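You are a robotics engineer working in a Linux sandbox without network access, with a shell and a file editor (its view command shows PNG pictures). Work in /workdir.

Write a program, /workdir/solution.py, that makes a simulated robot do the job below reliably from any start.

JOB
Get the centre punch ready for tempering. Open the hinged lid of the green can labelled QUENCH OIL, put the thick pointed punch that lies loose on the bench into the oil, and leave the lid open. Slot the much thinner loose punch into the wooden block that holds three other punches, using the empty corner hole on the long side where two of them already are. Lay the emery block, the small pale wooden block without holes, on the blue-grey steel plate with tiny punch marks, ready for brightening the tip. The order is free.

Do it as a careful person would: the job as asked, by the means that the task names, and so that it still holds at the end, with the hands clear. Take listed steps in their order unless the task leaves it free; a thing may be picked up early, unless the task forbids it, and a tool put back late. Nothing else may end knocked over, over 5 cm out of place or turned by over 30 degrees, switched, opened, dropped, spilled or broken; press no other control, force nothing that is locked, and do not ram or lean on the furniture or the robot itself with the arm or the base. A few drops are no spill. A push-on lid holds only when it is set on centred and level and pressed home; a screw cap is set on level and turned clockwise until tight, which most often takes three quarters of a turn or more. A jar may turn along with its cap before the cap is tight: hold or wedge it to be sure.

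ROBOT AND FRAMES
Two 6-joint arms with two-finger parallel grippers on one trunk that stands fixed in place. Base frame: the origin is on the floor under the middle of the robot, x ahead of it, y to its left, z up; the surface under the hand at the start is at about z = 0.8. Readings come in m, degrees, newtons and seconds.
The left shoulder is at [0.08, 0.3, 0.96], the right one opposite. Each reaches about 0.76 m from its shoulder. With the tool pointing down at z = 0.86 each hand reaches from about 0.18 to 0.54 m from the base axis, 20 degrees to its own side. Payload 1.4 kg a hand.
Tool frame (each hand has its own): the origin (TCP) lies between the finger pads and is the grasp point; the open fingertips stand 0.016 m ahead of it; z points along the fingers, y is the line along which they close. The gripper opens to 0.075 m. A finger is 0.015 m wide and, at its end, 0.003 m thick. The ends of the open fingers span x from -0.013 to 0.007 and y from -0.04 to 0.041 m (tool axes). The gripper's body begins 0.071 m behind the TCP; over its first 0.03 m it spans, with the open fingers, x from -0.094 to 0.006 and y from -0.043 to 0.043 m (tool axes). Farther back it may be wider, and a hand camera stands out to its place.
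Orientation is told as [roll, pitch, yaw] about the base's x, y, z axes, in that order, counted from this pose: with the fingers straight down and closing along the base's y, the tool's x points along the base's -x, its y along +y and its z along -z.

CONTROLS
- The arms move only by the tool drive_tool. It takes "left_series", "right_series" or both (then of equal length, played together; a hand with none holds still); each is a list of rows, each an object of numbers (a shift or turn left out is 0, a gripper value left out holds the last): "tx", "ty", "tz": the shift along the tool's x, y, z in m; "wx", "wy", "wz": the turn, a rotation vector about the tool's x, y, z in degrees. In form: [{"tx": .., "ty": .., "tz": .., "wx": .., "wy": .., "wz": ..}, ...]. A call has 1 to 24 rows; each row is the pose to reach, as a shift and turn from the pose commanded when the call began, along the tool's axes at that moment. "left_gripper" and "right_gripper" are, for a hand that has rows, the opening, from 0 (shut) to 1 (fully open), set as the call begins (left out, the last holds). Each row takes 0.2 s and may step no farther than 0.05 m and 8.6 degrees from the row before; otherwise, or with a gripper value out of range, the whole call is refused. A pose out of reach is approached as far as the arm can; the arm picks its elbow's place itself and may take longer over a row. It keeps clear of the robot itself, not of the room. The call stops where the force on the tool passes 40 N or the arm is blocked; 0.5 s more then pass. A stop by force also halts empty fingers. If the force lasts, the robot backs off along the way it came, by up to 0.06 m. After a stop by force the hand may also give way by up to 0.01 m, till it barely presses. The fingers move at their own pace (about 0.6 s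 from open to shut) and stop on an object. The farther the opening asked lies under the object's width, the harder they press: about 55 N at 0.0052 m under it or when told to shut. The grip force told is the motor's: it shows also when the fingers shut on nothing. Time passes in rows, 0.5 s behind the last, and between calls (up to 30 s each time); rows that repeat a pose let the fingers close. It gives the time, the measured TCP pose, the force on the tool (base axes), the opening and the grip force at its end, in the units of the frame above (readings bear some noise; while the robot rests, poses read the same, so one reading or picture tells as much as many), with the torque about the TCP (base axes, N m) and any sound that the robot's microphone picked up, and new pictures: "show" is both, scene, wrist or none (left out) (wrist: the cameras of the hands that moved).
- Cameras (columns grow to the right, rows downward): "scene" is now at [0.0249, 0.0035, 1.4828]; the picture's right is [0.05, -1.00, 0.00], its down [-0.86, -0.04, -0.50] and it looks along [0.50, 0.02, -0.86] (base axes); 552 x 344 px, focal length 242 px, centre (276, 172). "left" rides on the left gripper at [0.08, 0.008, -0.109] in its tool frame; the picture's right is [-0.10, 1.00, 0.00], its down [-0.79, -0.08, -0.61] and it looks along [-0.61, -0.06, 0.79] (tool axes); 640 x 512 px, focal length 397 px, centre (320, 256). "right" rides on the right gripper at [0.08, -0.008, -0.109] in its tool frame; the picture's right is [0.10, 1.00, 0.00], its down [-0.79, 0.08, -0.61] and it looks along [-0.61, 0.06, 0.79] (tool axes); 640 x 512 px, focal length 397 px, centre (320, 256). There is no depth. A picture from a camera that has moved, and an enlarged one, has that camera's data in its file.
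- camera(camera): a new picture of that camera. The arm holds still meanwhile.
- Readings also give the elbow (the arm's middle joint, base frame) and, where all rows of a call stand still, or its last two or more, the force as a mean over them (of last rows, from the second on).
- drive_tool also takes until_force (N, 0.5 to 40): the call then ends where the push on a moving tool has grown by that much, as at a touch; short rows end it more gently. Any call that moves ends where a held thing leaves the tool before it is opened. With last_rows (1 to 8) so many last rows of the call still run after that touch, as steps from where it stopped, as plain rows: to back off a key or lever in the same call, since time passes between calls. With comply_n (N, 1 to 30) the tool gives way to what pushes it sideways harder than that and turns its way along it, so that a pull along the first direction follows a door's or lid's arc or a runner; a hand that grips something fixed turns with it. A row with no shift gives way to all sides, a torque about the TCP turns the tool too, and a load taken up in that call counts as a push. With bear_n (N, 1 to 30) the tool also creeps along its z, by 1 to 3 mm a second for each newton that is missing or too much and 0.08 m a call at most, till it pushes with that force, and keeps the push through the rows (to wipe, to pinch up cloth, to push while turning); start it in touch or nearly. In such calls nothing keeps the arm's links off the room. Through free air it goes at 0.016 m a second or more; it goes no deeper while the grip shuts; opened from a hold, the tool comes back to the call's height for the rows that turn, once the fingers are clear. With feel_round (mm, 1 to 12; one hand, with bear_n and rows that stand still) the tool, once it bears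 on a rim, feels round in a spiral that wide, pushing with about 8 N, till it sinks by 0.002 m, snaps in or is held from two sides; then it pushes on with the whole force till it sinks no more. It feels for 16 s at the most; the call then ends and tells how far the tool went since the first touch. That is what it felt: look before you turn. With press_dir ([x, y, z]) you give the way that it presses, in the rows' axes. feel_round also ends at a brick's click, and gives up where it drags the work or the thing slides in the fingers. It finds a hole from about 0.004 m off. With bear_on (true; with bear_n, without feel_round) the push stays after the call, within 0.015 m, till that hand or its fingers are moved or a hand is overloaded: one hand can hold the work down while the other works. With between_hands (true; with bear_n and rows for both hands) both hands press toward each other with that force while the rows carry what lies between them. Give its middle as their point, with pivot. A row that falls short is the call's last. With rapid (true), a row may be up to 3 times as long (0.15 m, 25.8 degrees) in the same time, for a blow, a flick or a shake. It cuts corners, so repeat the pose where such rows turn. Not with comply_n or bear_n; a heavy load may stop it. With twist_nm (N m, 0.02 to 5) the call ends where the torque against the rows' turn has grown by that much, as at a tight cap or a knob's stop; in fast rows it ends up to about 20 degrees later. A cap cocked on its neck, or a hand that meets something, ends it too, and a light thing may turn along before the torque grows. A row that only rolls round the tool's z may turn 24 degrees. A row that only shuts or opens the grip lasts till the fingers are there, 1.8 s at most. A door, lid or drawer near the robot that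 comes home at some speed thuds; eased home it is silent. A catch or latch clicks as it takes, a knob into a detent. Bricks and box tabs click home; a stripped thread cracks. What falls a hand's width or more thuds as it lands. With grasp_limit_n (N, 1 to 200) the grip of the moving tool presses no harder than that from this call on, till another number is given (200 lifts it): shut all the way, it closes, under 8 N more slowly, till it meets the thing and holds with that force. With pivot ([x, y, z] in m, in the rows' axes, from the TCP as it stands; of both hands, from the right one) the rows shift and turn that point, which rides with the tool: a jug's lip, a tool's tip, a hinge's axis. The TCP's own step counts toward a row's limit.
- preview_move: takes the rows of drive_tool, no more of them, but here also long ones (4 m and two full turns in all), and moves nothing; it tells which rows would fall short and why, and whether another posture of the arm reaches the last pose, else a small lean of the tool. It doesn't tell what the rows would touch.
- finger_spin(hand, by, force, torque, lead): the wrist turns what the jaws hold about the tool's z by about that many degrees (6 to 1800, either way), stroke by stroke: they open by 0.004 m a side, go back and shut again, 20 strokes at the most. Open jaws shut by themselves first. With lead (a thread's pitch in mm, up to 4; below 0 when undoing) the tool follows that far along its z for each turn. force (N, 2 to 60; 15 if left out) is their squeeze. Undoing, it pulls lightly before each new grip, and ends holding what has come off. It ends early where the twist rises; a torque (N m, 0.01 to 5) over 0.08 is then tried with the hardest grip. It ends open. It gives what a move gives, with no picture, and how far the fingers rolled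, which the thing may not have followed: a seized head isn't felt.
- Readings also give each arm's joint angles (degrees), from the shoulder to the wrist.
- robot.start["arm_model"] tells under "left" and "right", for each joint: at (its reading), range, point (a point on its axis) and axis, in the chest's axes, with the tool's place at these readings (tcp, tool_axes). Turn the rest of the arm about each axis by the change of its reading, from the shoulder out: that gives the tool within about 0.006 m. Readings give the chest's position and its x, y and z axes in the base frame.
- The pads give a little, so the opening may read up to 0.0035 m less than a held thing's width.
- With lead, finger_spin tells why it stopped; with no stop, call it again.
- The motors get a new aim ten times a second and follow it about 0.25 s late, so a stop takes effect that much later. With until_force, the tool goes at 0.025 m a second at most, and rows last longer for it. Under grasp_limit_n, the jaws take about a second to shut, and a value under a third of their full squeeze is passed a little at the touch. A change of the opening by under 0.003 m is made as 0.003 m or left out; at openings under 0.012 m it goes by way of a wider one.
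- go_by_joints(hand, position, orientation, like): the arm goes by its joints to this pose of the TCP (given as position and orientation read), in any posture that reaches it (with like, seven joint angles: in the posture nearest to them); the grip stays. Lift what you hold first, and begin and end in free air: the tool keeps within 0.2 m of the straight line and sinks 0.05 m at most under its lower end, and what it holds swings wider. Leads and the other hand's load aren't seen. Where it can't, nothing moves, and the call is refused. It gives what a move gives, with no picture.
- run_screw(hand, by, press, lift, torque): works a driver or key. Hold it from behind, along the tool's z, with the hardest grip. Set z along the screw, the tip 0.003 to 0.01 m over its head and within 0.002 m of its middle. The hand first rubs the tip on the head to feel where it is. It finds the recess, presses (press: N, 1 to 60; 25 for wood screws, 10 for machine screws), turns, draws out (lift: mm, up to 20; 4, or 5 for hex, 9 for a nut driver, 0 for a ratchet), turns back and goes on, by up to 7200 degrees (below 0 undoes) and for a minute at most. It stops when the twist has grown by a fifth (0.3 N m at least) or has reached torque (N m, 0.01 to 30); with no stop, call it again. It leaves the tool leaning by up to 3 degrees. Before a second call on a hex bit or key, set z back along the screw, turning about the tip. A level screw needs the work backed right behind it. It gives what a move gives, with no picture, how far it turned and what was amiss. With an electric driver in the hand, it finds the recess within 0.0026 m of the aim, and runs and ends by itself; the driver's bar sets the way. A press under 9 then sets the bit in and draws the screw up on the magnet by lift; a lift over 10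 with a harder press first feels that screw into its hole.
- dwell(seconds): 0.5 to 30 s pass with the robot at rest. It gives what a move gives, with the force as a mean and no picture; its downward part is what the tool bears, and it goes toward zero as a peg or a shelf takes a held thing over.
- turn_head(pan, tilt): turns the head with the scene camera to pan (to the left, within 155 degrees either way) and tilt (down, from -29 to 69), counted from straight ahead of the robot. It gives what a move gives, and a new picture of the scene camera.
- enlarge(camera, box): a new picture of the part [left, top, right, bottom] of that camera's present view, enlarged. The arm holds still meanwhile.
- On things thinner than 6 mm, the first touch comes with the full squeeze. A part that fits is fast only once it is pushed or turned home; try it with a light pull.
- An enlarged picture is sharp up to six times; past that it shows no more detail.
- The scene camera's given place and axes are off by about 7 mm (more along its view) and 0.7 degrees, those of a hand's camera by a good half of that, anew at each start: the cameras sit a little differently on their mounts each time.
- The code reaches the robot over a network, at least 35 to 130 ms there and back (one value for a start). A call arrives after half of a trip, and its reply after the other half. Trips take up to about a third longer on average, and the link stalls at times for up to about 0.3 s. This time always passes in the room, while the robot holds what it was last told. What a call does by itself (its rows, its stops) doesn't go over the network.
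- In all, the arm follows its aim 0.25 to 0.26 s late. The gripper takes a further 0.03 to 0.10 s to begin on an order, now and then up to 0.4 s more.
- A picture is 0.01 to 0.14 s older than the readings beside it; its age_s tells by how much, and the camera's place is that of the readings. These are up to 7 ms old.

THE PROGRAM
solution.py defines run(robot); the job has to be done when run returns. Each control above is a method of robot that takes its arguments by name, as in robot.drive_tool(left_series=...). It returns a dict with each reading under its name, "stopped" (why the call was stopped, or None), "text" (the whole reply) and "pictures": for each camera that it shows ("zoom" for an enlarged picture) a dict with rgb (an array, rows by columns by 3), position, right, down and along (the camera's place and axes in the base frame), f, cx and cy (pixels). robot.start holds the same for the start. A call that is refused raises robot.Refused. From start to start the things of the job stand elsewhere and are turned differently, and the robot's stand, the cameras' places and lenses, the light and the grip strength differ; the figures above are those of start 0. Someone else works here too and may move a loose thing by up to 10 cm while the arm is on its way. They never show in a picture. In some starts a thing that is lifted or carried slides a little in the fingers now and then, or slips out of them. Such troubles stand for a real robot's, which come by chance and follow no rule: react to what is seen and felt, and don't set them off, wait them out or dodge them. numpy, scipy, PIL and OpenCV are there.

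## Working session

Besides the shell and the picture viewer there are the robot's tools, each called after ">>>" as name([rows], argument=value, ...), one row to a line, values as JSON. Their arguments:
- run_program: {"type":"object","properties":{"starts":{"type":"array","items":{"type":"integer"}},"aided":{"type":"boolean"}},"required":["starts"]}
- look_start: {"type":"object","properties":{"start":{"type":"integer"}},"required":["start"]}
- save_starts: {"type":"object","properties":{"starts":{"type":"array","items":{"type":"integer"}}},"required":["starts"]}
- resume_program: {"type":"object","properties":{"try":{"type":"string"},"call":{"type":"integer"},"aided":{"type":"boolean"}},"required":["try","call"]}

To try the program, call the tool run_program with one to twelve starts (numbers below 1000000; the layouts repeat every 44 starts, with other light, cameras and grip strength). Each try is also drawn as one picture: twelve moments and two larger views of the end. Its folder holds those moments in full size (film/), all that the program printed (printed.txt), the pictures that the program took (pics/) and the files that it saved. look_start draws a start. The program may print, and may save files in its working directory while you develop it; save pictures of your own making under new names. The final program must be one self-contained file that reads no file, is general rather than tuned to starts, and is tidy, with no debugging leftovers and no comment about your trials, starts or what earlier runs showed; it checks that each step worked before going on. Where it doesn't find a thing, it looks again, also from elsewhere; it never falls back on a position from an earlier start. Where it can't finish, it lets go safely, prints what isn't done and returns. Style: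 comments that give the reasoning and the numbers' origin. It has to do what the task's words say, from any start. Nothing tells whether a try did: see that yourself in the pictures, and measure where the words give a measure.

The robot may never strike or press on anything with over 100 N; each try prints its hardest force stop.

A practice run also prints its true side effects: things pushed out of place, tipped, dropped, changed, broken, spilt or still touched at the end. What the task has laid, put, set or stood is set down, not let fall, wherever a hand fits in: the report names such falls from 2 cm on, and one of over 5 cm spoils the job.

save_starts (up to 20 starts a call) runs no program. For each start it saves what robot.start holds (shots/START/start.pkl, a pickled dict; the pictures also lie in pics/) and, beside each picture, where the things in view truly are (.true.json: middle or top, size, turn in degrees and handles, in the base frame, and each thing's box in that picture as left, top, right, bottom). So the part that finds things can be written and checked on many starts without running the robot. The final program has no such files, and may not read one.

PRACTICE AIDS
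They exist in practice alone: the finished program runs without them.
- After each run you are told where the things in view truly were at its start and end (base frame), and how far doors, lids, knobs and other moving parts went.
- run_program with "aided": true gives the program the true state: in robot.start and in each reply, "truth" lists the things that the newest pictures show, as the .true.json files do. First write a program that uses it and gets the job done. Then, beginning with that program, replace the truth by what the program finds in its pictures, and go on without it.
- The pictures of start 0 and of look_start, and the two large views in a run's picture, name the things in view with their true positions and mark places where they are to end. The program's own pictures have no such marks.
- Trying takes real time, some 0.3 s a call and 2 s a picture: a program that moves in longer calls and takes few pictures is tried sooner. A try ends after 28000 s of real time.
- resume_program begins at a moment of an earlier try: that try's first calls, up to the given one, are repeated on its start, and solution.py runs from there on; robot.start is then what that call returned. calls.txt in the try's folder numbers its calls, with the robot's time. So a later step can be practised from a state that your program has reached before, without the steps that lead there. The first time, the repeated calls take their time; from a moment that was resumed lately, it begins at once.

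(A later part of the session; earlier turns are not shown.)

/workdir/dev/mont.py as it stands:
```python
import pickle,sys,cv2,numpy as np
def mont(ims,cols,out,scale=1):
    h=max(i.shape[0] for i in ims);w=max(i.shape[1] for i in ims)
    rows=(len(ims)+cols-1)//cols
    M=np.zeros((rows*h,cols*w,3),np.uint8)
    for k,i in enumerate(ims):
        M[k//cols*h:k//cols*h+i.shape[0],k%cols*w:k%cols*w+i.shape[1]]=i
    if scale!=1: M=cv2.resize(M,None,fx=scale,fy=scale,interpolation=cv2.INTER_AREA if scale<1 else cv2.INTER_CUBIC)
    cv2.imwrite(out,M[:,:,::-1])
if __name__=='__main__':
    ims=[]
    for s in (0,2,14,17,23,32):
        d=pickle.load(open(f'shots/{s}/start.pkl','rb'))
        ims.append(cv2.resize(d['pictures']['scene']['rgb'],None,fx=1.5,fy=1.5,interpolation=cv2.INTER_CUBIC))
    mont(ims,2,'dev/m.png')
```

```bash
cd /workdir; ls runs/005_start0 runs/005_start0/*; cat runs/005_start0/printed.txt | head -80; cat runs/005_start0/calls.txt; python3 - <<'E'
import sys; sys.path.insert(0,'dev')
from mont import mont
import glob,cv2
fs=sorted(glob.glob('runs/005_start0/pics/*zoom*.png'))
mont([cv2.imread(f)[:,:,::-1] for f in fs],3,'dev/m.png')
E
```

```text
runs/005_start0/calls.txt
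runs/005_start0/film.png
runs/005_start0/printed.txt
runs/005_start0/solution.py

runs/005_start0:
calls.txt
film
film.png
pics
printed.txt
solution.py

runs/005_start0/film:
00_0s.png
01_0s.png
02_1s.png
03_1s.png
04_1s.png
05_1s.png
06_3s.png
07_3s.png
08_3s.png
09_3s.png
10_3s.png
11_3s.png

runs/005_start0/pics:
000_left.json
000_left.png
000_right.json
000_right.png
000_scene.json
000_scene.png
001_left.json
001_left.png
001_right.json
001_right.png
001_scene.json
001_scene.png
004_scene.json
004_scene.png
005_zoom.json
005_zoom.png
006_zoom.json
006_zoom.png
007_zoom.json
007_zoom.png
008_zoom.json
008_zoom.png
009_zoom.json
009_zoom.png
010_zoom.json
010_zoom.png
011_zoom.json
011_zoom.png
012_zoom.json
012_zoom.png
<class 'list'> ['quench can lid', 'stout centre punch', 'oil quench can']
time: 1.4
left_position: [0.395, 0.3029, 1.0094]
left_orientation: [0.5, 0.1, 0.0]
left_force: [-4.0, 0.0, -2.6]
left_ft_torque: [-0.05, -0.08, 0.0]
left_finger_gap: 0.075
left_grip_force: 0.1
left_joint angles: [-0.3, 25.1, 0.0, 67.1, 87.8, 90.5, -0.3]
left_elbow: [0.1919, 0.301, 1.199]
left hand out of reach, approached as far as the arm can: row 4 (row 4: joint 4 at its end (1 is at the shoulder); short by 0.038 m and 0.0 degrees)
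right_position: [0.3957, -0.3004, 1.0076]
right_orientation: [0.3, 0.1, 0.1]
right_force: [-1.9, -0.2, -2.5]
right_ft_torque: [-0.02, -0.02, 0.03]
right_finger_gap: 0.075
right_grip_force: 0.2
right_joint angles: [-0.2, 25.3, 0.0, 67.3, 87.6, 89.7, -0.3]
right_elbow: [0.1929, -0.3, 1.1988]
right hand out of reach, approached as far as the arm can: row 4 (row 4: joint 4 at its end (1 is at the shoulder); short by 0.032 m and 0.0 degrees)
left joints allow a turn about the tool's z of: [120.0, -120.0]
right joints allow a turn about the tool's z of: [120.0, -120.0]
chest position: [0.0, 0.0, 0.9598]
chest axes: [[1.0, 0.0, 0.0], [0.0, 1.0, 0.0], [0.0, 0.0, 1.0]]
head pan, tilt: [2.8, 59.7]
dict_keys(['stopped', 'text', 'time', 'left_position', 'left_orientation', 'left_force', 'left_ft_torque', 'left_finger_gap', 'left_grip_force', 'left_joint angles', 'left_elbow', 'left hand out of reach, approached as far as the arm can', 'right_position', 'right_orientation', 'right_force', 'right_ft_torque', 'right_finger_gap', 'right_grip_force', 'right_joint angles', 'right_elbow', 'right hand out of reach, approached as far as the arm can', "left joints allow a turn about the tool's z of", "right joints allow a turn about the tool's z of", 'chest position', 'chest axes', 'head pan, tilt', 'truth', 'pictures'])
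refused it found no way there; nothing moved
refused it found no way there; nothing moved
time: 2.7
left_position: [0.3951, 0.3029, 1.0094]
left_orientation: [0.5, 0.0, 0.0]
left_force: [-3.6, 0.3, -1.8]
left_ft_torque: [-0.01, -0.05, -0.02]
left_finger_gap: 0.075
left_grip_force: 0.0
left_joint angles: [-0.3, 25.1, 0.0, 67.1, 87.8, 90.5, -0.3]
left_elbow: [0.1919, 0.301, 1.199]
right_position: [0.3958, -0.3003, 1.0076]
right_orientation: [0.3, 0.1, 0.1]
right_force: [-1.9, 0.2, -2.5]
right_ft_torque: [0.02, -0.05, 0.0]
right_finger_gap: 0.075
right_grip_force: 0.0
right_joint angles: [-0.2, 25.3, 0.0, 67.3, 87.5, 89.7, -0.3]
right_elbow: [0.1929, -0.3, 1.1988]
chest position: [0.0, 0.0, 0.9598]
chest axes: [[1.0, 0.0, 0.0], [0.0, 1.0, 0.0], [0.0, 0.0, 1.0]]
head pan, tilt: [4.9, 52.0]
oil quench can {'position': array([0.0338, 0.0069, 1.493 ]), 'right': array([ 0.0862, -0.9963,  0.    ]), 'down': array([-0.7853, -0.068 , -0.6154]), 'along': array([ 0.6131,  0.0531, -0.7882]), 'f': 1154.7, 'cx': 228.2, 'cy': 229.3, 'age_s': 0.05, 'rgb': (344, 552, 3)} 4.78 times; it has an f, cx and cy of its own
quench can lid {'position': array([0.0338, 0.0069, 1.493 ]), 'right': array([ 0.0862, -0.9963,  0.    ]), 'down': array([-0.7853, -0.068 , -0.6154]), 'along': array([ 0.6131,  0.0531, -0.7882]), 'f': 1154.7, 'cx': 223.4, 'cy': 334.4, 'age_s': 0.029, 'rgb': (344, 552, 3)} 4.78 times; it has an f, cx and cy of its own
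punch block {'position': array([0.0338, 0.0069, 1.493 ]), 'right': array([ 0.0862, -0.9963,  0.    ]), 'down': array([-0.7852, -0.068 , -0.6154]), 'along': array([ 0.6131,  0.0531, -0.7882]), 'f': 1154.7, 'cx': 634.3, 'cy': 176.8, 'age_s': 0.043, 'rgb': (344, 552, 3)} 4.78 times; it has an f, cx and cy of its own
stout centre punch {'position': array([0.0338, 0.0069, 1.493 ]), 'right': array([ 0.0862, -0.9963,  0.    ]), 'down': array([-0.7852, -0.068 , -0.6154]), 'along': array([ 0.6132,  0.0531, -0.7882]), 'f': 1154.7, 'cx': 328.6, 'cy': -47.8, 'age_s': 0.022, 'rgb': (344, 552, 3)} 4.78 times; it has an f, cx and cy of its own
medium pin punch {'position': array([0.0338, 0.0069, 1.493 ]), 'right': array([ 0.0862, -0.9963,  0.    ]), 'down': array([-0.7852, -0.068 , -0.6154]), 'along': array([ 0.6132,  0.0531, -0.7882]), 'f': 1154.7, 'cx': 677.3, 'cy': -52.6, 'age_s': 0.035, 'rgb': (344, 552, 3)} 4.78 times; it has an f, cx and cy of its own
emery block {'position': array([0.0338, 0.0069, 1.493 ]), 'right': array([ 0.0862, -0.9963,  0.    ]), 'down': array([-0.7852, -0.068 , -0.6154]), 'along': array([ 0.6132,  0.0531, -0.7882]), 'f': 1154.7, 'cx': -158.8, 'cy': 23.9, 'age_s': 0.049, 'rgb': (344, 552, 3)} 4.78 times; it has an f, cx and cy of its own
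scribed steel plate {'position': array([0.0338, 0.0069, 1.493 ]), 'right': array([ 0.0862, -0.9963,  0.    ]), 'down': array([-0.7852, -0.068 , -0.6154]), 'along': array([ 0.6132,  0.0531, -0.7882]), 'f': 1154.7, 'cx': 22.8, 'cy': 281.9, 'age_s': 0.028, 'rgb': (344, 552, 3)} 4.78 times; it has an f, cx and cy of its own
{'position': array([0.0338, 0.0069, 1.493 ]), 'right': array([ 0.0862, -0.9963,  0.    ]), 'down': array([-0.7852, -0.068 , -0.6154]), 'along': array([ 0.6132,  0.0531, -0.7882]), 'f': 483.4, 'cx': 272.0, 'cy': 184.0, 'age_s': 0.018, 'rgb': (344, 552, 3)}
left hand would fall short: row 1 (row 1: joint 4 at its end (1 is at the shoulder); short by 0.571 m and 0.0 degrees; no clear posture reaches the last pose from here)
1 1.4 s drive_tool
2 2.7 s turn_head
3 2.8 s enlarge
4 2.9 s enlarge
5 3.0 s enlarge
6 3.0 s enlarge
7 3.1 s enlarge
8 3.2 s enlarge
9 3.3 s enlarge
10 3.4 s enlarge
11 3.4 s preview_move
```

View /workdir/dev/m.png

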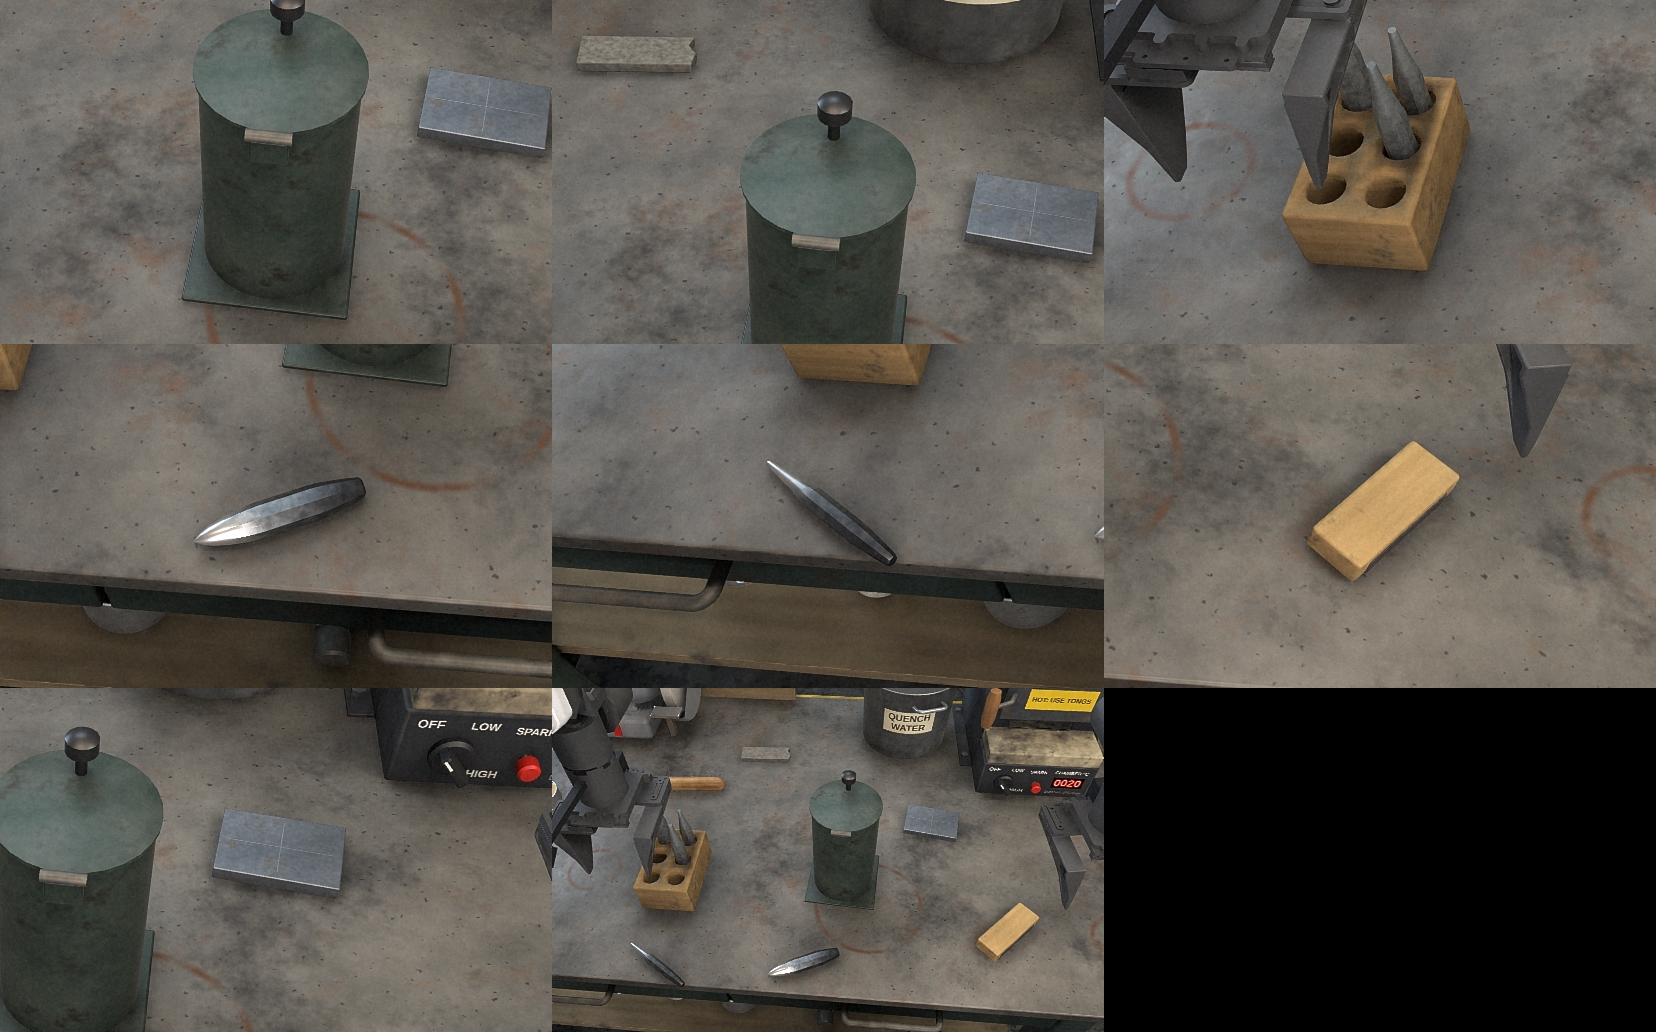

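View /workdir/runs/005_start0/film.png

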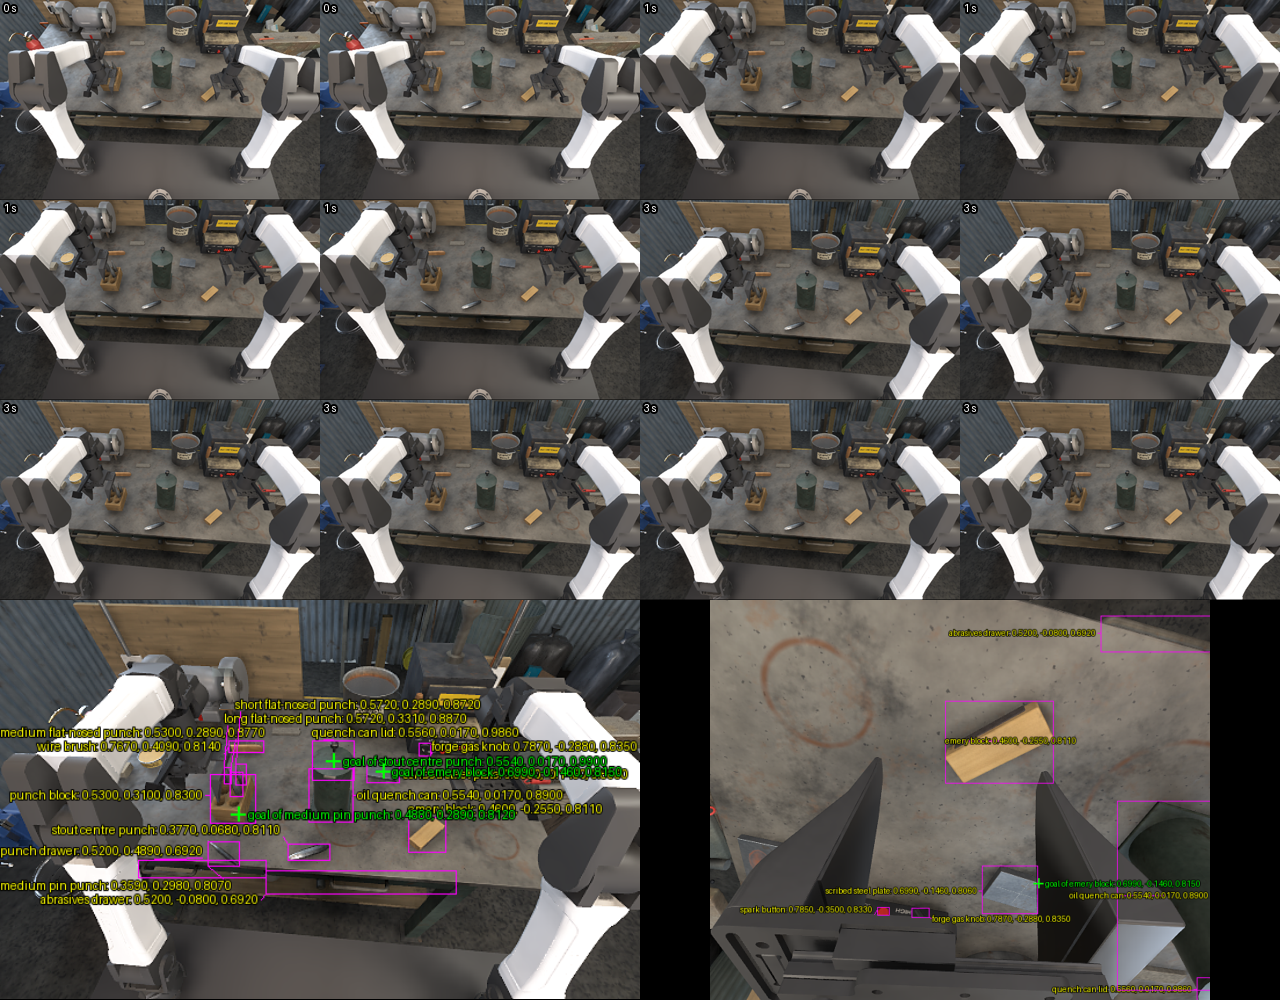

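```bash
cd /workdir; cat > dev/kin.py <<'E'
import numpy as np, pickle
from scipy.spatial.transform import Rotation as Ro
R0=np.diag([-1.,1,-1])
SIDE={'left':1.,'right':-1.}
def rot(o): return Ro.from_euler('xyz',o,degrees=True).as_matrix()@R0
def Rx(a): c,s=np.cos(a),np.sin(a); return np.array([[1,0,0],[0,c,-s],[0,s,c]])
def Ry(a): c,s=np.cos(a),np.sin(a); return np.array([[c,0,s],[0,1,0],[-s,0,c]])
def Rz(a): c,s=np.cos(a),np.sin(a); return np.array([[c,-s,0],[s,c,0],[0,0,1]])
L1,L2,BEND,L3,L4,OFF=0.264,0.2522,np.radians(13.76),0.0739,0.1665,0.044
LO=np.radians([-148,-88,2,-88,2,-118]);HI=np.radians([173,118,175,88,178,118])
def fk(h,q):
    s=SIDE[h]
    A=Rz(-s*q[0]); S=np.array([0.06,0.3*s,0.96])+A@[0.02,0,0]
    E=S+A@Ry(q[1])@[0,0,L1]
    K=E+A@Ry(q[1]+q[2]-BEND)@[0,0,L2]
    B=A@Ry(q[1]+q[2]+q[3])
    W=K+B@[0,0,L3]
    R=B@Rx(-s*(q[4]-np.pi/2))@Rz(-s*q[5])
    return W+R@[OFF,0,L4],R,(S,E,K,W)
def ik(h,p,R):
    s=SIDE[h]
    W=p-R@[OFF,0,L4]-[0.06,0.3*s,0.96]
    az=np.arctan2(W[1],W[0])
    M=Rz(-az)@R
    b=np.arcsin(np.clip(-M[1,2],-1,1)); phi=np.arctan2(M[0,2],M[2,2])%(2*np.pi)
    c=np.arctan2(M[1,0],M[1,1])
    r=np.hypot(W[0],W[1])-0.02-L3*np.sin(phi); z=W[2]-L3*np.cos(phi)
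    ce=(r*r+z*z-L1*L1-L2*L2)/(2*L1*L2)
    if abs(ce)>1: return None
    e=np.arccos(ce)
    q1=np.arctan2(r,z)-np.arctan2(L2*np.sin(e),L1+L2*np.cos(e))
    return np.array([-s*az,q1,e+BEND,phi-q1-e-BEND,np.pi/2-s*b,-s*c])
def q6(a): return np.radians(np.array(a)[[0,1,3,4,5,6]])
def pose(r,h): return np.array(r[h+'_position']),rot(r[h+'_orientation'])
def proj(c,p):
    d=np.array(p)-c['position']; z=d@c['along']
    return np.stack([c['cx']+c['f']*(d@c['right'])/z,c['cy']+c['f']*(d@c['down'])/z],-1)
def rows_for(p0,R0_,poses):
    out=[]
    for p,R in poses:
        t=R0_.T@(p-p0); w=Ro.from_matrix(R0_.T@R).as_rotvec(degrees=True)
        out.append(dict(tx=float(t[0]),ty=float(t[1]),tz=float(t[2]),wx=float(w[0]),wy=float(w[1]),wz=float(w[2])))
    return out
def jpath(h,qa,qb,step=0.04,ang=7):
    n=1
    while True:
        P=[fk(h,qa+(qb-qa)*i/n)[:2] for i in range(n+1)]
        if all(np.linalg.norm(a[0]-b[0])<step and Ro.from_matrix(a[1].T@b[1]).magnitude()<np.radians(ang) for a,b in zip(P,P[1:])): return P[1:]
        n+=1
def goq(robot,r,h,qb,**kw):
    P=jpath(h,q6(r[h+'_joint angles']),qb)
    p0,Ra=fk(h,q6(r[h+'_joint angles']))[:2]
    while P:
        c,P=P[:24],P[24:]
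        r=robot.drive_tool(**{h+'_series':rows_for(p0,Ra,c)},**(kw if not P else {}))
        p0,Ra=c[-1]
    return r
def frame(z,x):
    z=np.array(z,float);z/=np.linalg.norm(z);x=np.array(x,float);x-=z*(x@z);x/=np.linalg.norm(x)
    return np.stack([x,np.cross(z,x),z],1)
E
cat > dev/t1.py <<'E'
import sys; sys.path.insert(0,'dev')
from kin import *
for s in (0,1,3,32,42):
    d=pickle.load(open(f'shots/{s}/start.pkl','rb'))
    for h in ('left','right'):
        q=q6(d['arm_model'][h]['at'])
        p,R,_=fk(h,q); p1,R1=pose(d,h)
        print(s,h,np.degrees(q).round(1),((p-p1)*1000).round(1),Ro.from_matrix(R.T@R1).as_rotvec(degrees=True).round(2),np.degrees(ik(h,p,R)-q).round(3).max())
E
python3 dev/t1.py
```

```text
0 left [-0.2 26.6 93.2 60.1 90.4 -0.3] [-0.2 -0.  -0.2] [ 0.04  0.03 -0.04] 0.0
0 right [ 0.  26.7 93.4 59.7 89.7 -0.1] [0.1 0.  0. ] [ 0.03 -0.05 -0.03] 0.0
1 left [-0.4 26.3 92.  62.5 90.  -0.3] [-0.2 -0.   0. ] [ 0.04 -0.03 -0.05] -0.0
1 right [-0.  26.8 93.3 59.7 89.6 -0.2] [-0.1 -0.2 -0.2] [0.05 0.04 0.04] -0.0
3 left [  0.3   7.9 118.3  53.5  90.3  -0.4] [-0.1 -0.1 -0.1] [ 0.02  0.02 -0.02] -0.0
3 right [ 0.3 26.8 93.4 60.1 89.6 -0.2] [-0.2  0.   0.1] [-0.05 -0.01 -0.02] -0.0
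32 left [-0.1 51.6 50.  77.4 89.6 -0.2] [ 0.1  0.1 -0.2] [ 0.02 -0.01 -0.03] -0.0
32 right [ 0.3 26.7 93.4 59.8 90.3 -0.3] [ 0.1 -0.1 -0.1] [-0.   -0.03  0.  ] -0.0
42 left [-17.   25.9  94.1  60.1  90.2 -16.8] [-0.1 -0.1 -0.1] [0.01 0.   0.02] -0.0
42 right [ 0.2 26.7 93.4 59.9 90.4 -0.2] [-0.1 -0.1 -0.1] [-0.05  0.04  0.03] -0.0
```

```bash
cd /workdir; cat > dev/exp1.py <<'E'
def run(robot):
    log=[]
    def keep(tag,r):
        log.append((tag,{k:v for k,v in r.items()})); return r
    r=keep('start',robot.start)
    # up and aside
    for h in ('left','right'):
        q=q6(r[h+'_joint angles'])
        r=goq(robot,r,h,np.radians([0,10,85,60,90,0]))
        r=goq(robot,r,h,np.radians([-60,-10,100,50,90,0]))
        print(r['text'])
    r=keep('head',robot.turn_head(pan=5,tilt=52))
    c=r['pictures']['scene']
    for y in (70,130,190):
        for x in (120,220,320):
            keep('tile',robot.enlarge(camera='scene',box=[x,y,x+110,y+69]))
    h='left'
    def zoomhand(r,half=60):
        p,R=pose(r,h); u=proj(c,p+R@[-0.02,0,-0.11])
        keep('hand',robot.enlarge(camera='scene',box=[int(u[0]-half*1.6),int(u[1]-half),int(u[0]+half*1.6),int(u[1]+half)]))
    for qd in ([30,-10,100,20,90,0],[30,-10,100,20,90,90],[30,-10,100,20,90,-90],[10,0,90,45,150,0],[10,0,90,45,150,-45],[10,0,90,45,150,-110]):
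        r=keep('pose',goq(robot,r,h,np.radians(qd),show='wrist'))
        print(qd,r['left_joint angles'],r['left_position'],r['stopped'])
        zoomhand(r)
    # views of the table
    for qd in ([30,-10,100,70,90,0],[40,10,90,75,90,0],[40,10,90,75,90,90],[40,10,90,75,90,-90],[40,10,90,75,110,0],[40,10,90,75,70,0],[55,15,105,55,90,0],[55,15,115,30,90,0],[55,30,70,75,90,0],[55,30,70,75,90,60],[55,30,70,75,90,-60]):
        r=keep('view',goq(robot,r,h,np.radians(qd),show='wrist'))
        print(qd,r['left_joint angles'],r['left_position'],r['stopped'])
    pickle.dump(log,open('log.pkl','wb'))
E
cat > dev/t1.py <<'E'
import sys; sys.path.insert(0,'dev')
from kin import *
for qd in ([0,10,85,60,90,0],[-60,-10,100,50,90,0],[30,-10,100,20,90,0],[30,-10,100,20,90,90],[30,-10,100,20,90,-90],[10,0,90,45,150,0],[10,0,90,45,150,-45],[10,0,90,45,150,-110],[30,-10,100,70,90,0],[40,10,90,75,90,0],[40,10,90,75,90,90],[40,10,90,75,90,-90],[40,10,90,75,110,0],[40,10,90,75,70,0],[55,15,105,55,90,0],[55,15,115,30,90,0],[55,30,70,75,90,0],[55,30,70,75,90,60],[55,30,70,75,90,-60]):
    p,R,_=fk('left',np.radians(qd)); print(qd,p.round(3),R[:,2].round(2))
E
python3 dev/t1.py; cat dev/kin.py dev/exp1.py > solution.py
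```

```text
[0, 10, 85, 60, 90, 0] [0.437 0.3   1.022] [ 0.42  0.   -0.91]
[-60, -10, 100, 50, 90, 0] [0.23  0.594 1.068] [ 0.32  0.56 -0.77]
[30, -10, 100, 20, 90, 0] [0.432 0.085 1.156] [ 0.81 -0.47 -0.34]
[30, -10, 100, 20, 90, 90] [0.423 0.039 1.198] [ 0.81 -0.47 -0.34]
[30, -10, 100, 20, 90, -90] [0.467 0.116 1.198] [ 0.81 -0.47 -0.34]
[10, 0, 90, 45, 150, 0] [0.425 0.382 1.142] [ 0.5   0.79 -0.35]
[10, 0, 90, 45, 150, -45] [0.418 0.399 1.17 ] [ 0.5   0.79 -0.35]
[10, 0, 90, 45, 150, -110] [0.445 0.4   1.209] [ 0.5   0.79 -0.35]
[30, -10, 100, 70, 90, 0] [0.285 0.17  1.039] [ 0.3  -0.17 -0.94]
[40, 10, 90, 75, 90, 0] [0.286 0.111 0.993] [ 0.07 -0.06 -1.  ]
[40, 10, 90, 75, 90, 90] [0.291 0.049 0.997] [ 0.07 -0.06 -1.  ]
[40, 10, 90, 75, 90, -90] [0.348 0.116 0.997] [ 0.07 -0.06 -1.  ]
[40, 10, 90, 75, 110, 0] [0.322 0.155 1.003] [ 0.28  0.21 -0.94]
[40, 10, 90, 75, 70, 0] [0.248 0.068 1.003] [-0.16 -0.31 -0.94]
[55, 15, 105, 55, 90, 0] [0.236 0.048 0.901] [ 0.05 -0.07 -1.  ]
[55, 15, 115, 30, 90, 0] [0.264 0.009 0.863] [ 0.2  -0.28 -0.94]
[55, 30, 70, 75, 90, 0] [ 0.278 -0.012  0.962] [ 0.05 -0.07 -1.  ]
[55, 30, 70, 75, 90, 60] [ 0.26  -0.052  0.964] [ 0.05 -0.07 -1.  ]
[55, 30, 70, 75, 90, -60] [ 0.322 -0.008  0.964] [ 0.05 -0.07 -1.  ]
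```

```bash
cd /workdir; sed -i 's/\[10,0,90,45,150,0\],\[10,0,90,45,150,-45\],\[10,0,90,45,150,-110\]/[20,0,90,45,30,0],[20,0,90,45,30,45],[20,0,90,45,30,110],[20,0,90,45,30,-60]/' dev/exp1.py; cat dev/kin.py dev/exp1.py > solution.py
```

```text
(no output)
```

>>> run_program(starts=[0], aided=true)

```text
start 0: the program ran to its end; ended at 69 s after 42 calls; force stops 0; side effects: none; picture: runs/006_start0/film.png
truly, at the start (base frame, m): quench can lid middle [0.556, 0.017, 0.986], turned to -0.0 degrees (shut 0.0, open 105.0); stout centre punch middle [0.377, 0.068, 0.811], turned 115.0 degrees; oil quench can middle [0.554, 0.017, 0.89], turned 86.0 degrees; medium pin punch middle [0.359, 0.298, 0.807], turned 58.0 degrees; second punch block hole top [0.488, 0.289, 0.812], turned -90.0 degrees; emery block middle [0.46, -0.255, 0.811], turned 135.0 degrees; scribed steel plate middle [0.699, -0.146, 0.806], turned 81.0 degrees; medium flat-nosed punch middle [0.53, 0.289, 0.877], turned -7.0 degrees; punch block middle [0.53, 0.31, 0.83], turned -90.0 degrees; short flat-nosed punch middle [0.572, 0.289, 0.872], turned -18.0 degrees; long flat-nosed punch middle [0.572, 0.331, 0.887], turned -17.0 degrees; punch drawer middle [0.52, 0.489, 0.692], slid to 0.0 (shut 0.0, open 0.33); abrasives drawer middle [0.52, -0.08, 0.692], slid to 0.0 (shut 0.0, open 0.33); wire brush middle [0.767, 0.409, 0.814], turned -86.0 degrees; forge gas knob middle [0.787, -0.288, 0.835], turned to 0.0 degrees (shut 0.0, open 160.0); rusty steel plate middle [0.76, -0.535, 0.805], turned -2.0 degrees
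truly, at the end (base frame, m): quench can lid middle [0.556, 0.017, 0.986], turned to -0.0 degrees (shut 0.0, open 105.0); stout centre punch middle [0.377, 0.068, 0.811], turned 115.0 degrees; oil quench can middle [0.554, 0.017, 0.89], turned 86.0 degrees; second punch block hole top [0.488, 0.289, 0.812], turned -90.0 degrees; emery block middle [0.46, -0.255, 0.811], turned 135.0 degrees; scribed steel plate middle [0.699, -0.146, 0.806], turned 81.0 degrees; abrasives drawer middle [0.52, -0.08, 0.692], slid to 0.0 (shut 0.0, open 0.33); medium flat-nosed punch middle [0.53, 0.289, 0.877], turned -7.0 degrees; short flat-nosed punch middle [0.572, 0.289, 0.872], turned -18.0 degrees; punch block middle [0.53, 0.31, 0.83], turned -90.0 degrees; long flat-nosed punch middle [0.572, 0.331, 0.887], turned -17.0 degrees
truly, parts that move: quench can lid turns from 0 (shut) to 105 (open) degrees: -0 at the start, -0 to -0 on the way, -0 at the end; punch drawer slides from 0 (shut) to 330 (open) mm: 0 at the start, 0 to 0 on the way, 0 at the end; abrasives drawer slides from 0 (shut) to 330 (open) mm: 0 at the start, 0 to 0 on the way, 0 at the end; forge gas knob turns from 0 (shut) to 160 (open) degrees: 0 at the start, 0 to 0 on the way, 0 at the end; vice jaw slides from 0 (shut) to 80 (open) mm: 0 at the start, 0 to 0 on the way, 0 at the end; forge door turns from 0 (shut) to 110 (open) degrees: 0 at the start, 0 to 0 on the way, 0 at the end; vice screw bar turns from 0 (shut) to 200 (open) degrees: 0 at the start, 0 to 0 on the way, 0 at the end
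 [0.2307, 0.595, 1.0655]
left_orientation: [-0.8, -39.8, 60.5]
left_force: [2.2, 2.3, 1.9]
left_ft_torque: [-0.05, 0.05, 0.03]
left_finger_gap: 0.075
left_grip_force: 0.0
left_joint angles: [-60.3, -9.8, 0.0, 100.2, 49.7, 89.4, 0.2]
left_elbow: [0.0481, 0.278, 1.22]
right_position: [0.2306, -0.5941, 1.0726]
right_orientation: [1.1, -40.2, -60.7]
right_force: [1.5, -1.3, 0.7]
right_ft_torque: [-0.01, 0.03, -0.03]
right_finger_gap: 0.075
right_grip_force: 0.0
right_joint angles: [-60.3, -9.9, 0.0, 98.9, 50.9, 89.1, 0.3]
right_elbow: [0.0472, -0.2779, 1.22]
right joints allow a turn about the tool's z of: [120.0, -120.0]
chest position: [0.0, 0.0, 0.9598]
chest axes: [[1.0, 0.0, 0.0], [0.0, 1.0, 0.0], [0.0, 0.0, 1.0]]
head pan, tilt: [2.8, 59.7]
[30, -10, 100, 20, 90, 0] [30.4, -10.6, 0.0, 100.6, 20.0, 90.4, -0.2] [0.4292, 0.0851, 1.156] None
[30, -10, 100, 20, 90, 90] [30.3, -10.0, 0.0, 100.0, 19.9, 90.3, 89.5] [0.4225, 0.0385, 1.1977] None
[30, -10, 100, 20, 90, -90] [30.1, -9.9, 0.0, 99.9, 19.5, 90.2, -89.1] [0.4682, 0.1154, 1.199] None
[20, 0, 90, 45, 30, 0] [20.1, 0.1, 0.0, 89.2, 46.4, 30.9, -1.3] [0.3353, 0.048, 1.1412] None
[20, 0, 90, 45, 30, 45] [20.0, 0.3, 0.0, 90.1, 44.8, 29.6, 45.2] [0.3204, 0.0347, 1.1693] None
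[20, 0, 90, 45, 30, 110] [19.9, 0.2, 0.0, 89.9, 45.0, 29.5, 110.0] [0.3439, 0.0219, 1.209] None
[20, 0, 90, 45, 30, -60] [19.8, -0.1, 0.0, 90.3, 44.5, 30.0, -59.0] [0.3784, 0.052, 1.133] None
[30, -10, 100, 70, 90, 0] [29.8, -9.8, 0.0, 99.8, 69.6, 89.9, -0.9] [0.2883, 0.1699, 1.0398] None
[40, 10, 90, 75, 90, 0] [39.9, 9.2, 0.0, 90.7, 74.9, 90.2, 0.4] [0.2838, 0.1132, 0.9942] None
[40, 10, 90, 75, 90, 90] [40.0, 9.7, 0.0, 90.6, 74.9, 90.0, 89.6] [0.289, 0.0502, 0.9963] None
[40, 10, 90, 75, 90, -90] [40.1, 10.2, 0.0, 89.7, 75.1, 90.2, -89.1] [0.3475, 0.1159, 0.9971] None
[40, 10, 90, 75, 110, 0] [40.2, 10.3, 0.0, 89.7, 74.7, 109.3, -0.8] [0.3224, 0.1516, 1.0023] None
[40, 10, 90, 75, 70, 0] [39.9, 10.2, 0.0, 90.1, 74.9, 70.9, 0.2] [0.2505, 0.0695, 1.0012] None
[55, 15, 105, 55, 90, 0] [54.9, 14.3, 0.0, 104.6, 54.9, 89.2, 0.3] [0.2364, 0.0446, 0.906] None
[55, 15, 115, 30, 90, 0] [55.0, 14.9, 0.0, 115.1, 30.4, 90.2, -0.3] [0.2638, 0.0111, 0.8625] None
[55, 30, 70, 75, 90, 0] [55.0, 29.7, 0.0, 70.9, 74.5, 90.2, -0.1] [0.2779, -0.0102, 0.9599] None
[55, 30, 70, 75, 90, 60] [55.0, 30.4, 0.0, 69.7, 75.1, 90.0, 60.1] [0.2602, -0.0526, 0.9626] None
[55, 30, 70, 75, 90, -60] [55.0, 30.6, 0.0, 69.3, 75.3, 89.9, -59.7] [0.3227, -0.0091, 0.963] None
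```

```bash
cd /workdir; ls runs/006_start0; cat > dev/t1.py <<'E'
import sys; sys.path.insert(0,'dev')
from kin import *
from mont import mont
import cv2
log=pickle.load(open('runs/006_start0/log.pkl','rb'))
ims=[]
for tag,r in log:
    if tag=='pose': last=r
    if tag=='hand':
        c=r['pictures']['zoom']; im=c['rgb'].copy()
        p,R=pose(last,'left')
        for pt,col in (([0,0,0],(255,0,0)),([0.08,0.008,-0.109],(0,255,0)),([-0.044,0,-0.1665],(0,0,255)),([0,0.0375,0.016],(255,255,0)),([0,-0.0375,0.016],(255,255,0))):
            u=proj(c,p+R@pt); cv2.circle(im,(int(u[0]),int(u[1])),3,col,-1)
        ims.append(im)
mont(ims,3,'dev/m.png')
E
python3 dev/t1.py
```

```text
calls.txt
film
film.png
log.pkl
pics
printed.txt
solution.py
```

View /workdir/dev/m.png

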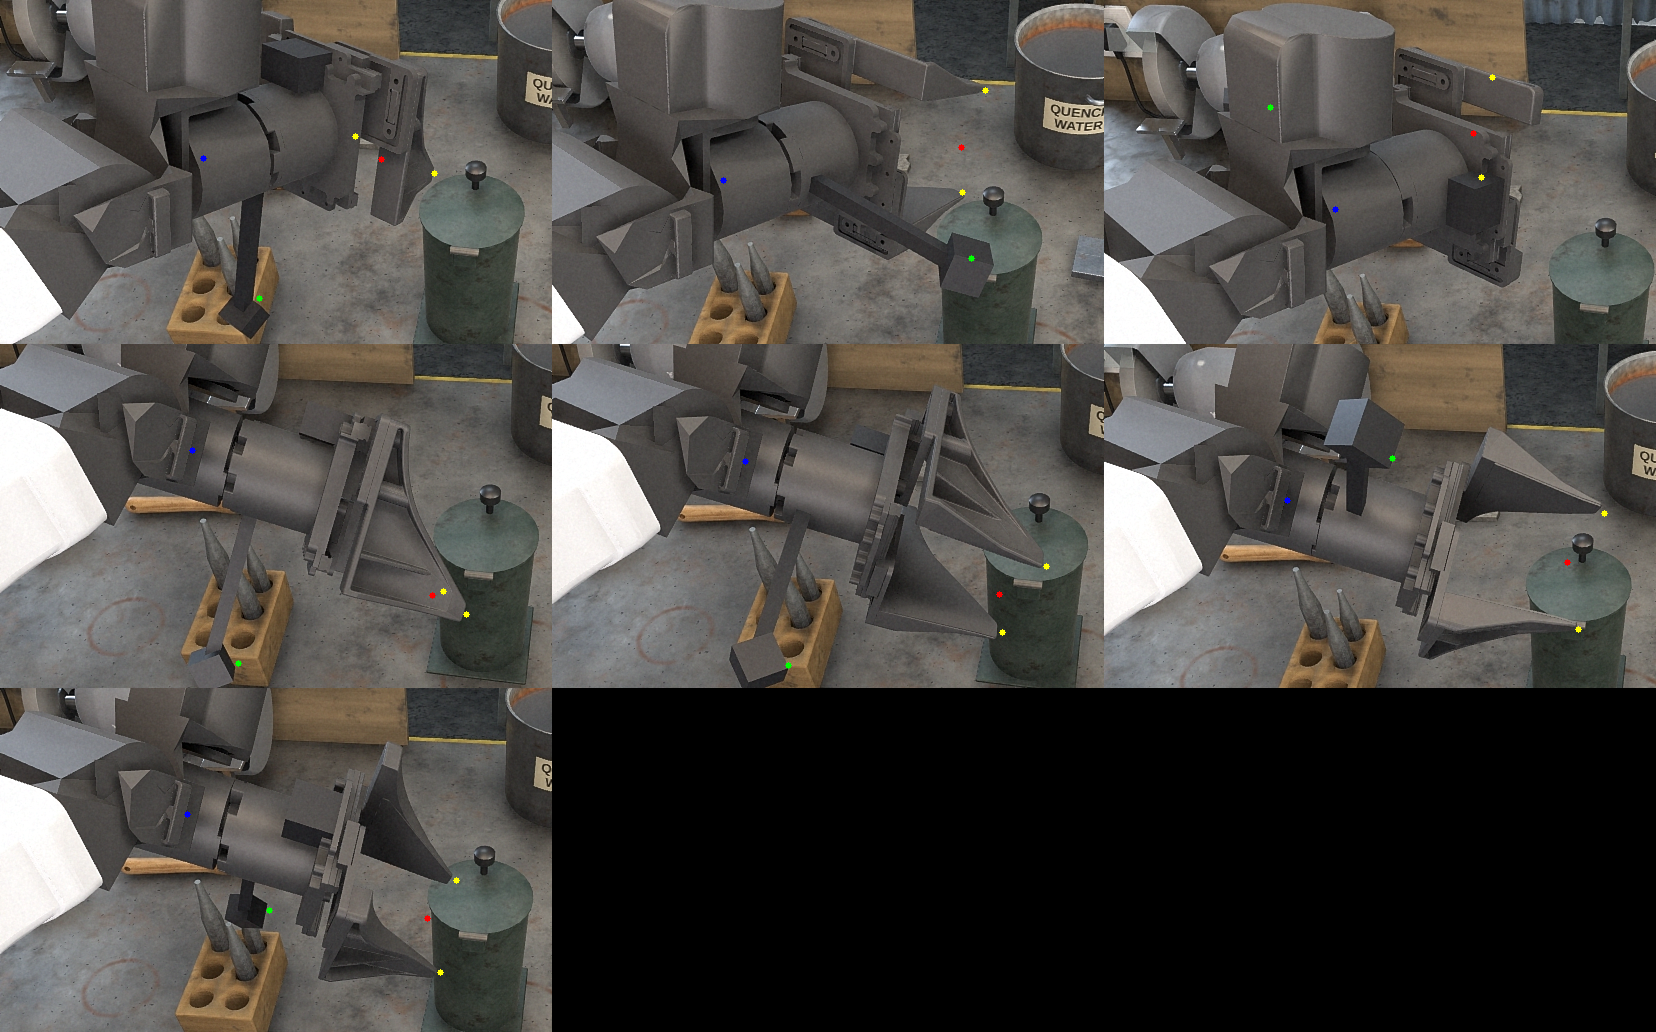

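```bash
cd /workdir; cat > dev/t2.py <<'E'
import sys; sys.path.insert(0,'dev')
from kin import *
from mont import mont
import cv2
log=pickle.load(open('runs/006_start0/log.pkl','rb'))
RES=0.001;X0,X1,Y0,Y1=0.25,0.95,-0.5,0.6
xs=np.arange(X1,X0,-RES); ys=np.arange(Y1,Y0,-RES)
G=np.stack(np.broadcast_arrays(xs[:,None],ys[None,:],0.8),-1)
def ortho(c):
    u=proj(c,G).astype(np.float32)
    h,w=c['rgb'].shape[:2]
    ok=(u[...,0]>1)&(u[...,0]<w-2)&(u[...,1]>1)&(u[...,1]<h-2)&((G-c['position'])@c['along']>0.02)
    return cv2.remap(c['rgb'],u[...,0]-0.5,u[...,1]-0.5,cv2.INTER_LINEAR)*ok[...,None].astype(np.uint8),ok
M=np.zeros(G.shape,np.uint8)
for tag,r in log:
    if tag=='tile':
        o,ok=ortho(r['pictures']['zoom']); M[ok]=o[ok]
cv2.imwrite('dev/ortho.png',M[...,::-1])
ims=[r['pictures']['left']['rgb'] for t,r in log if t=='view']
mont(ims,4,'dev/m.png',0.65)
E
python3 dev/t2.py
```

```text
(no output)
```

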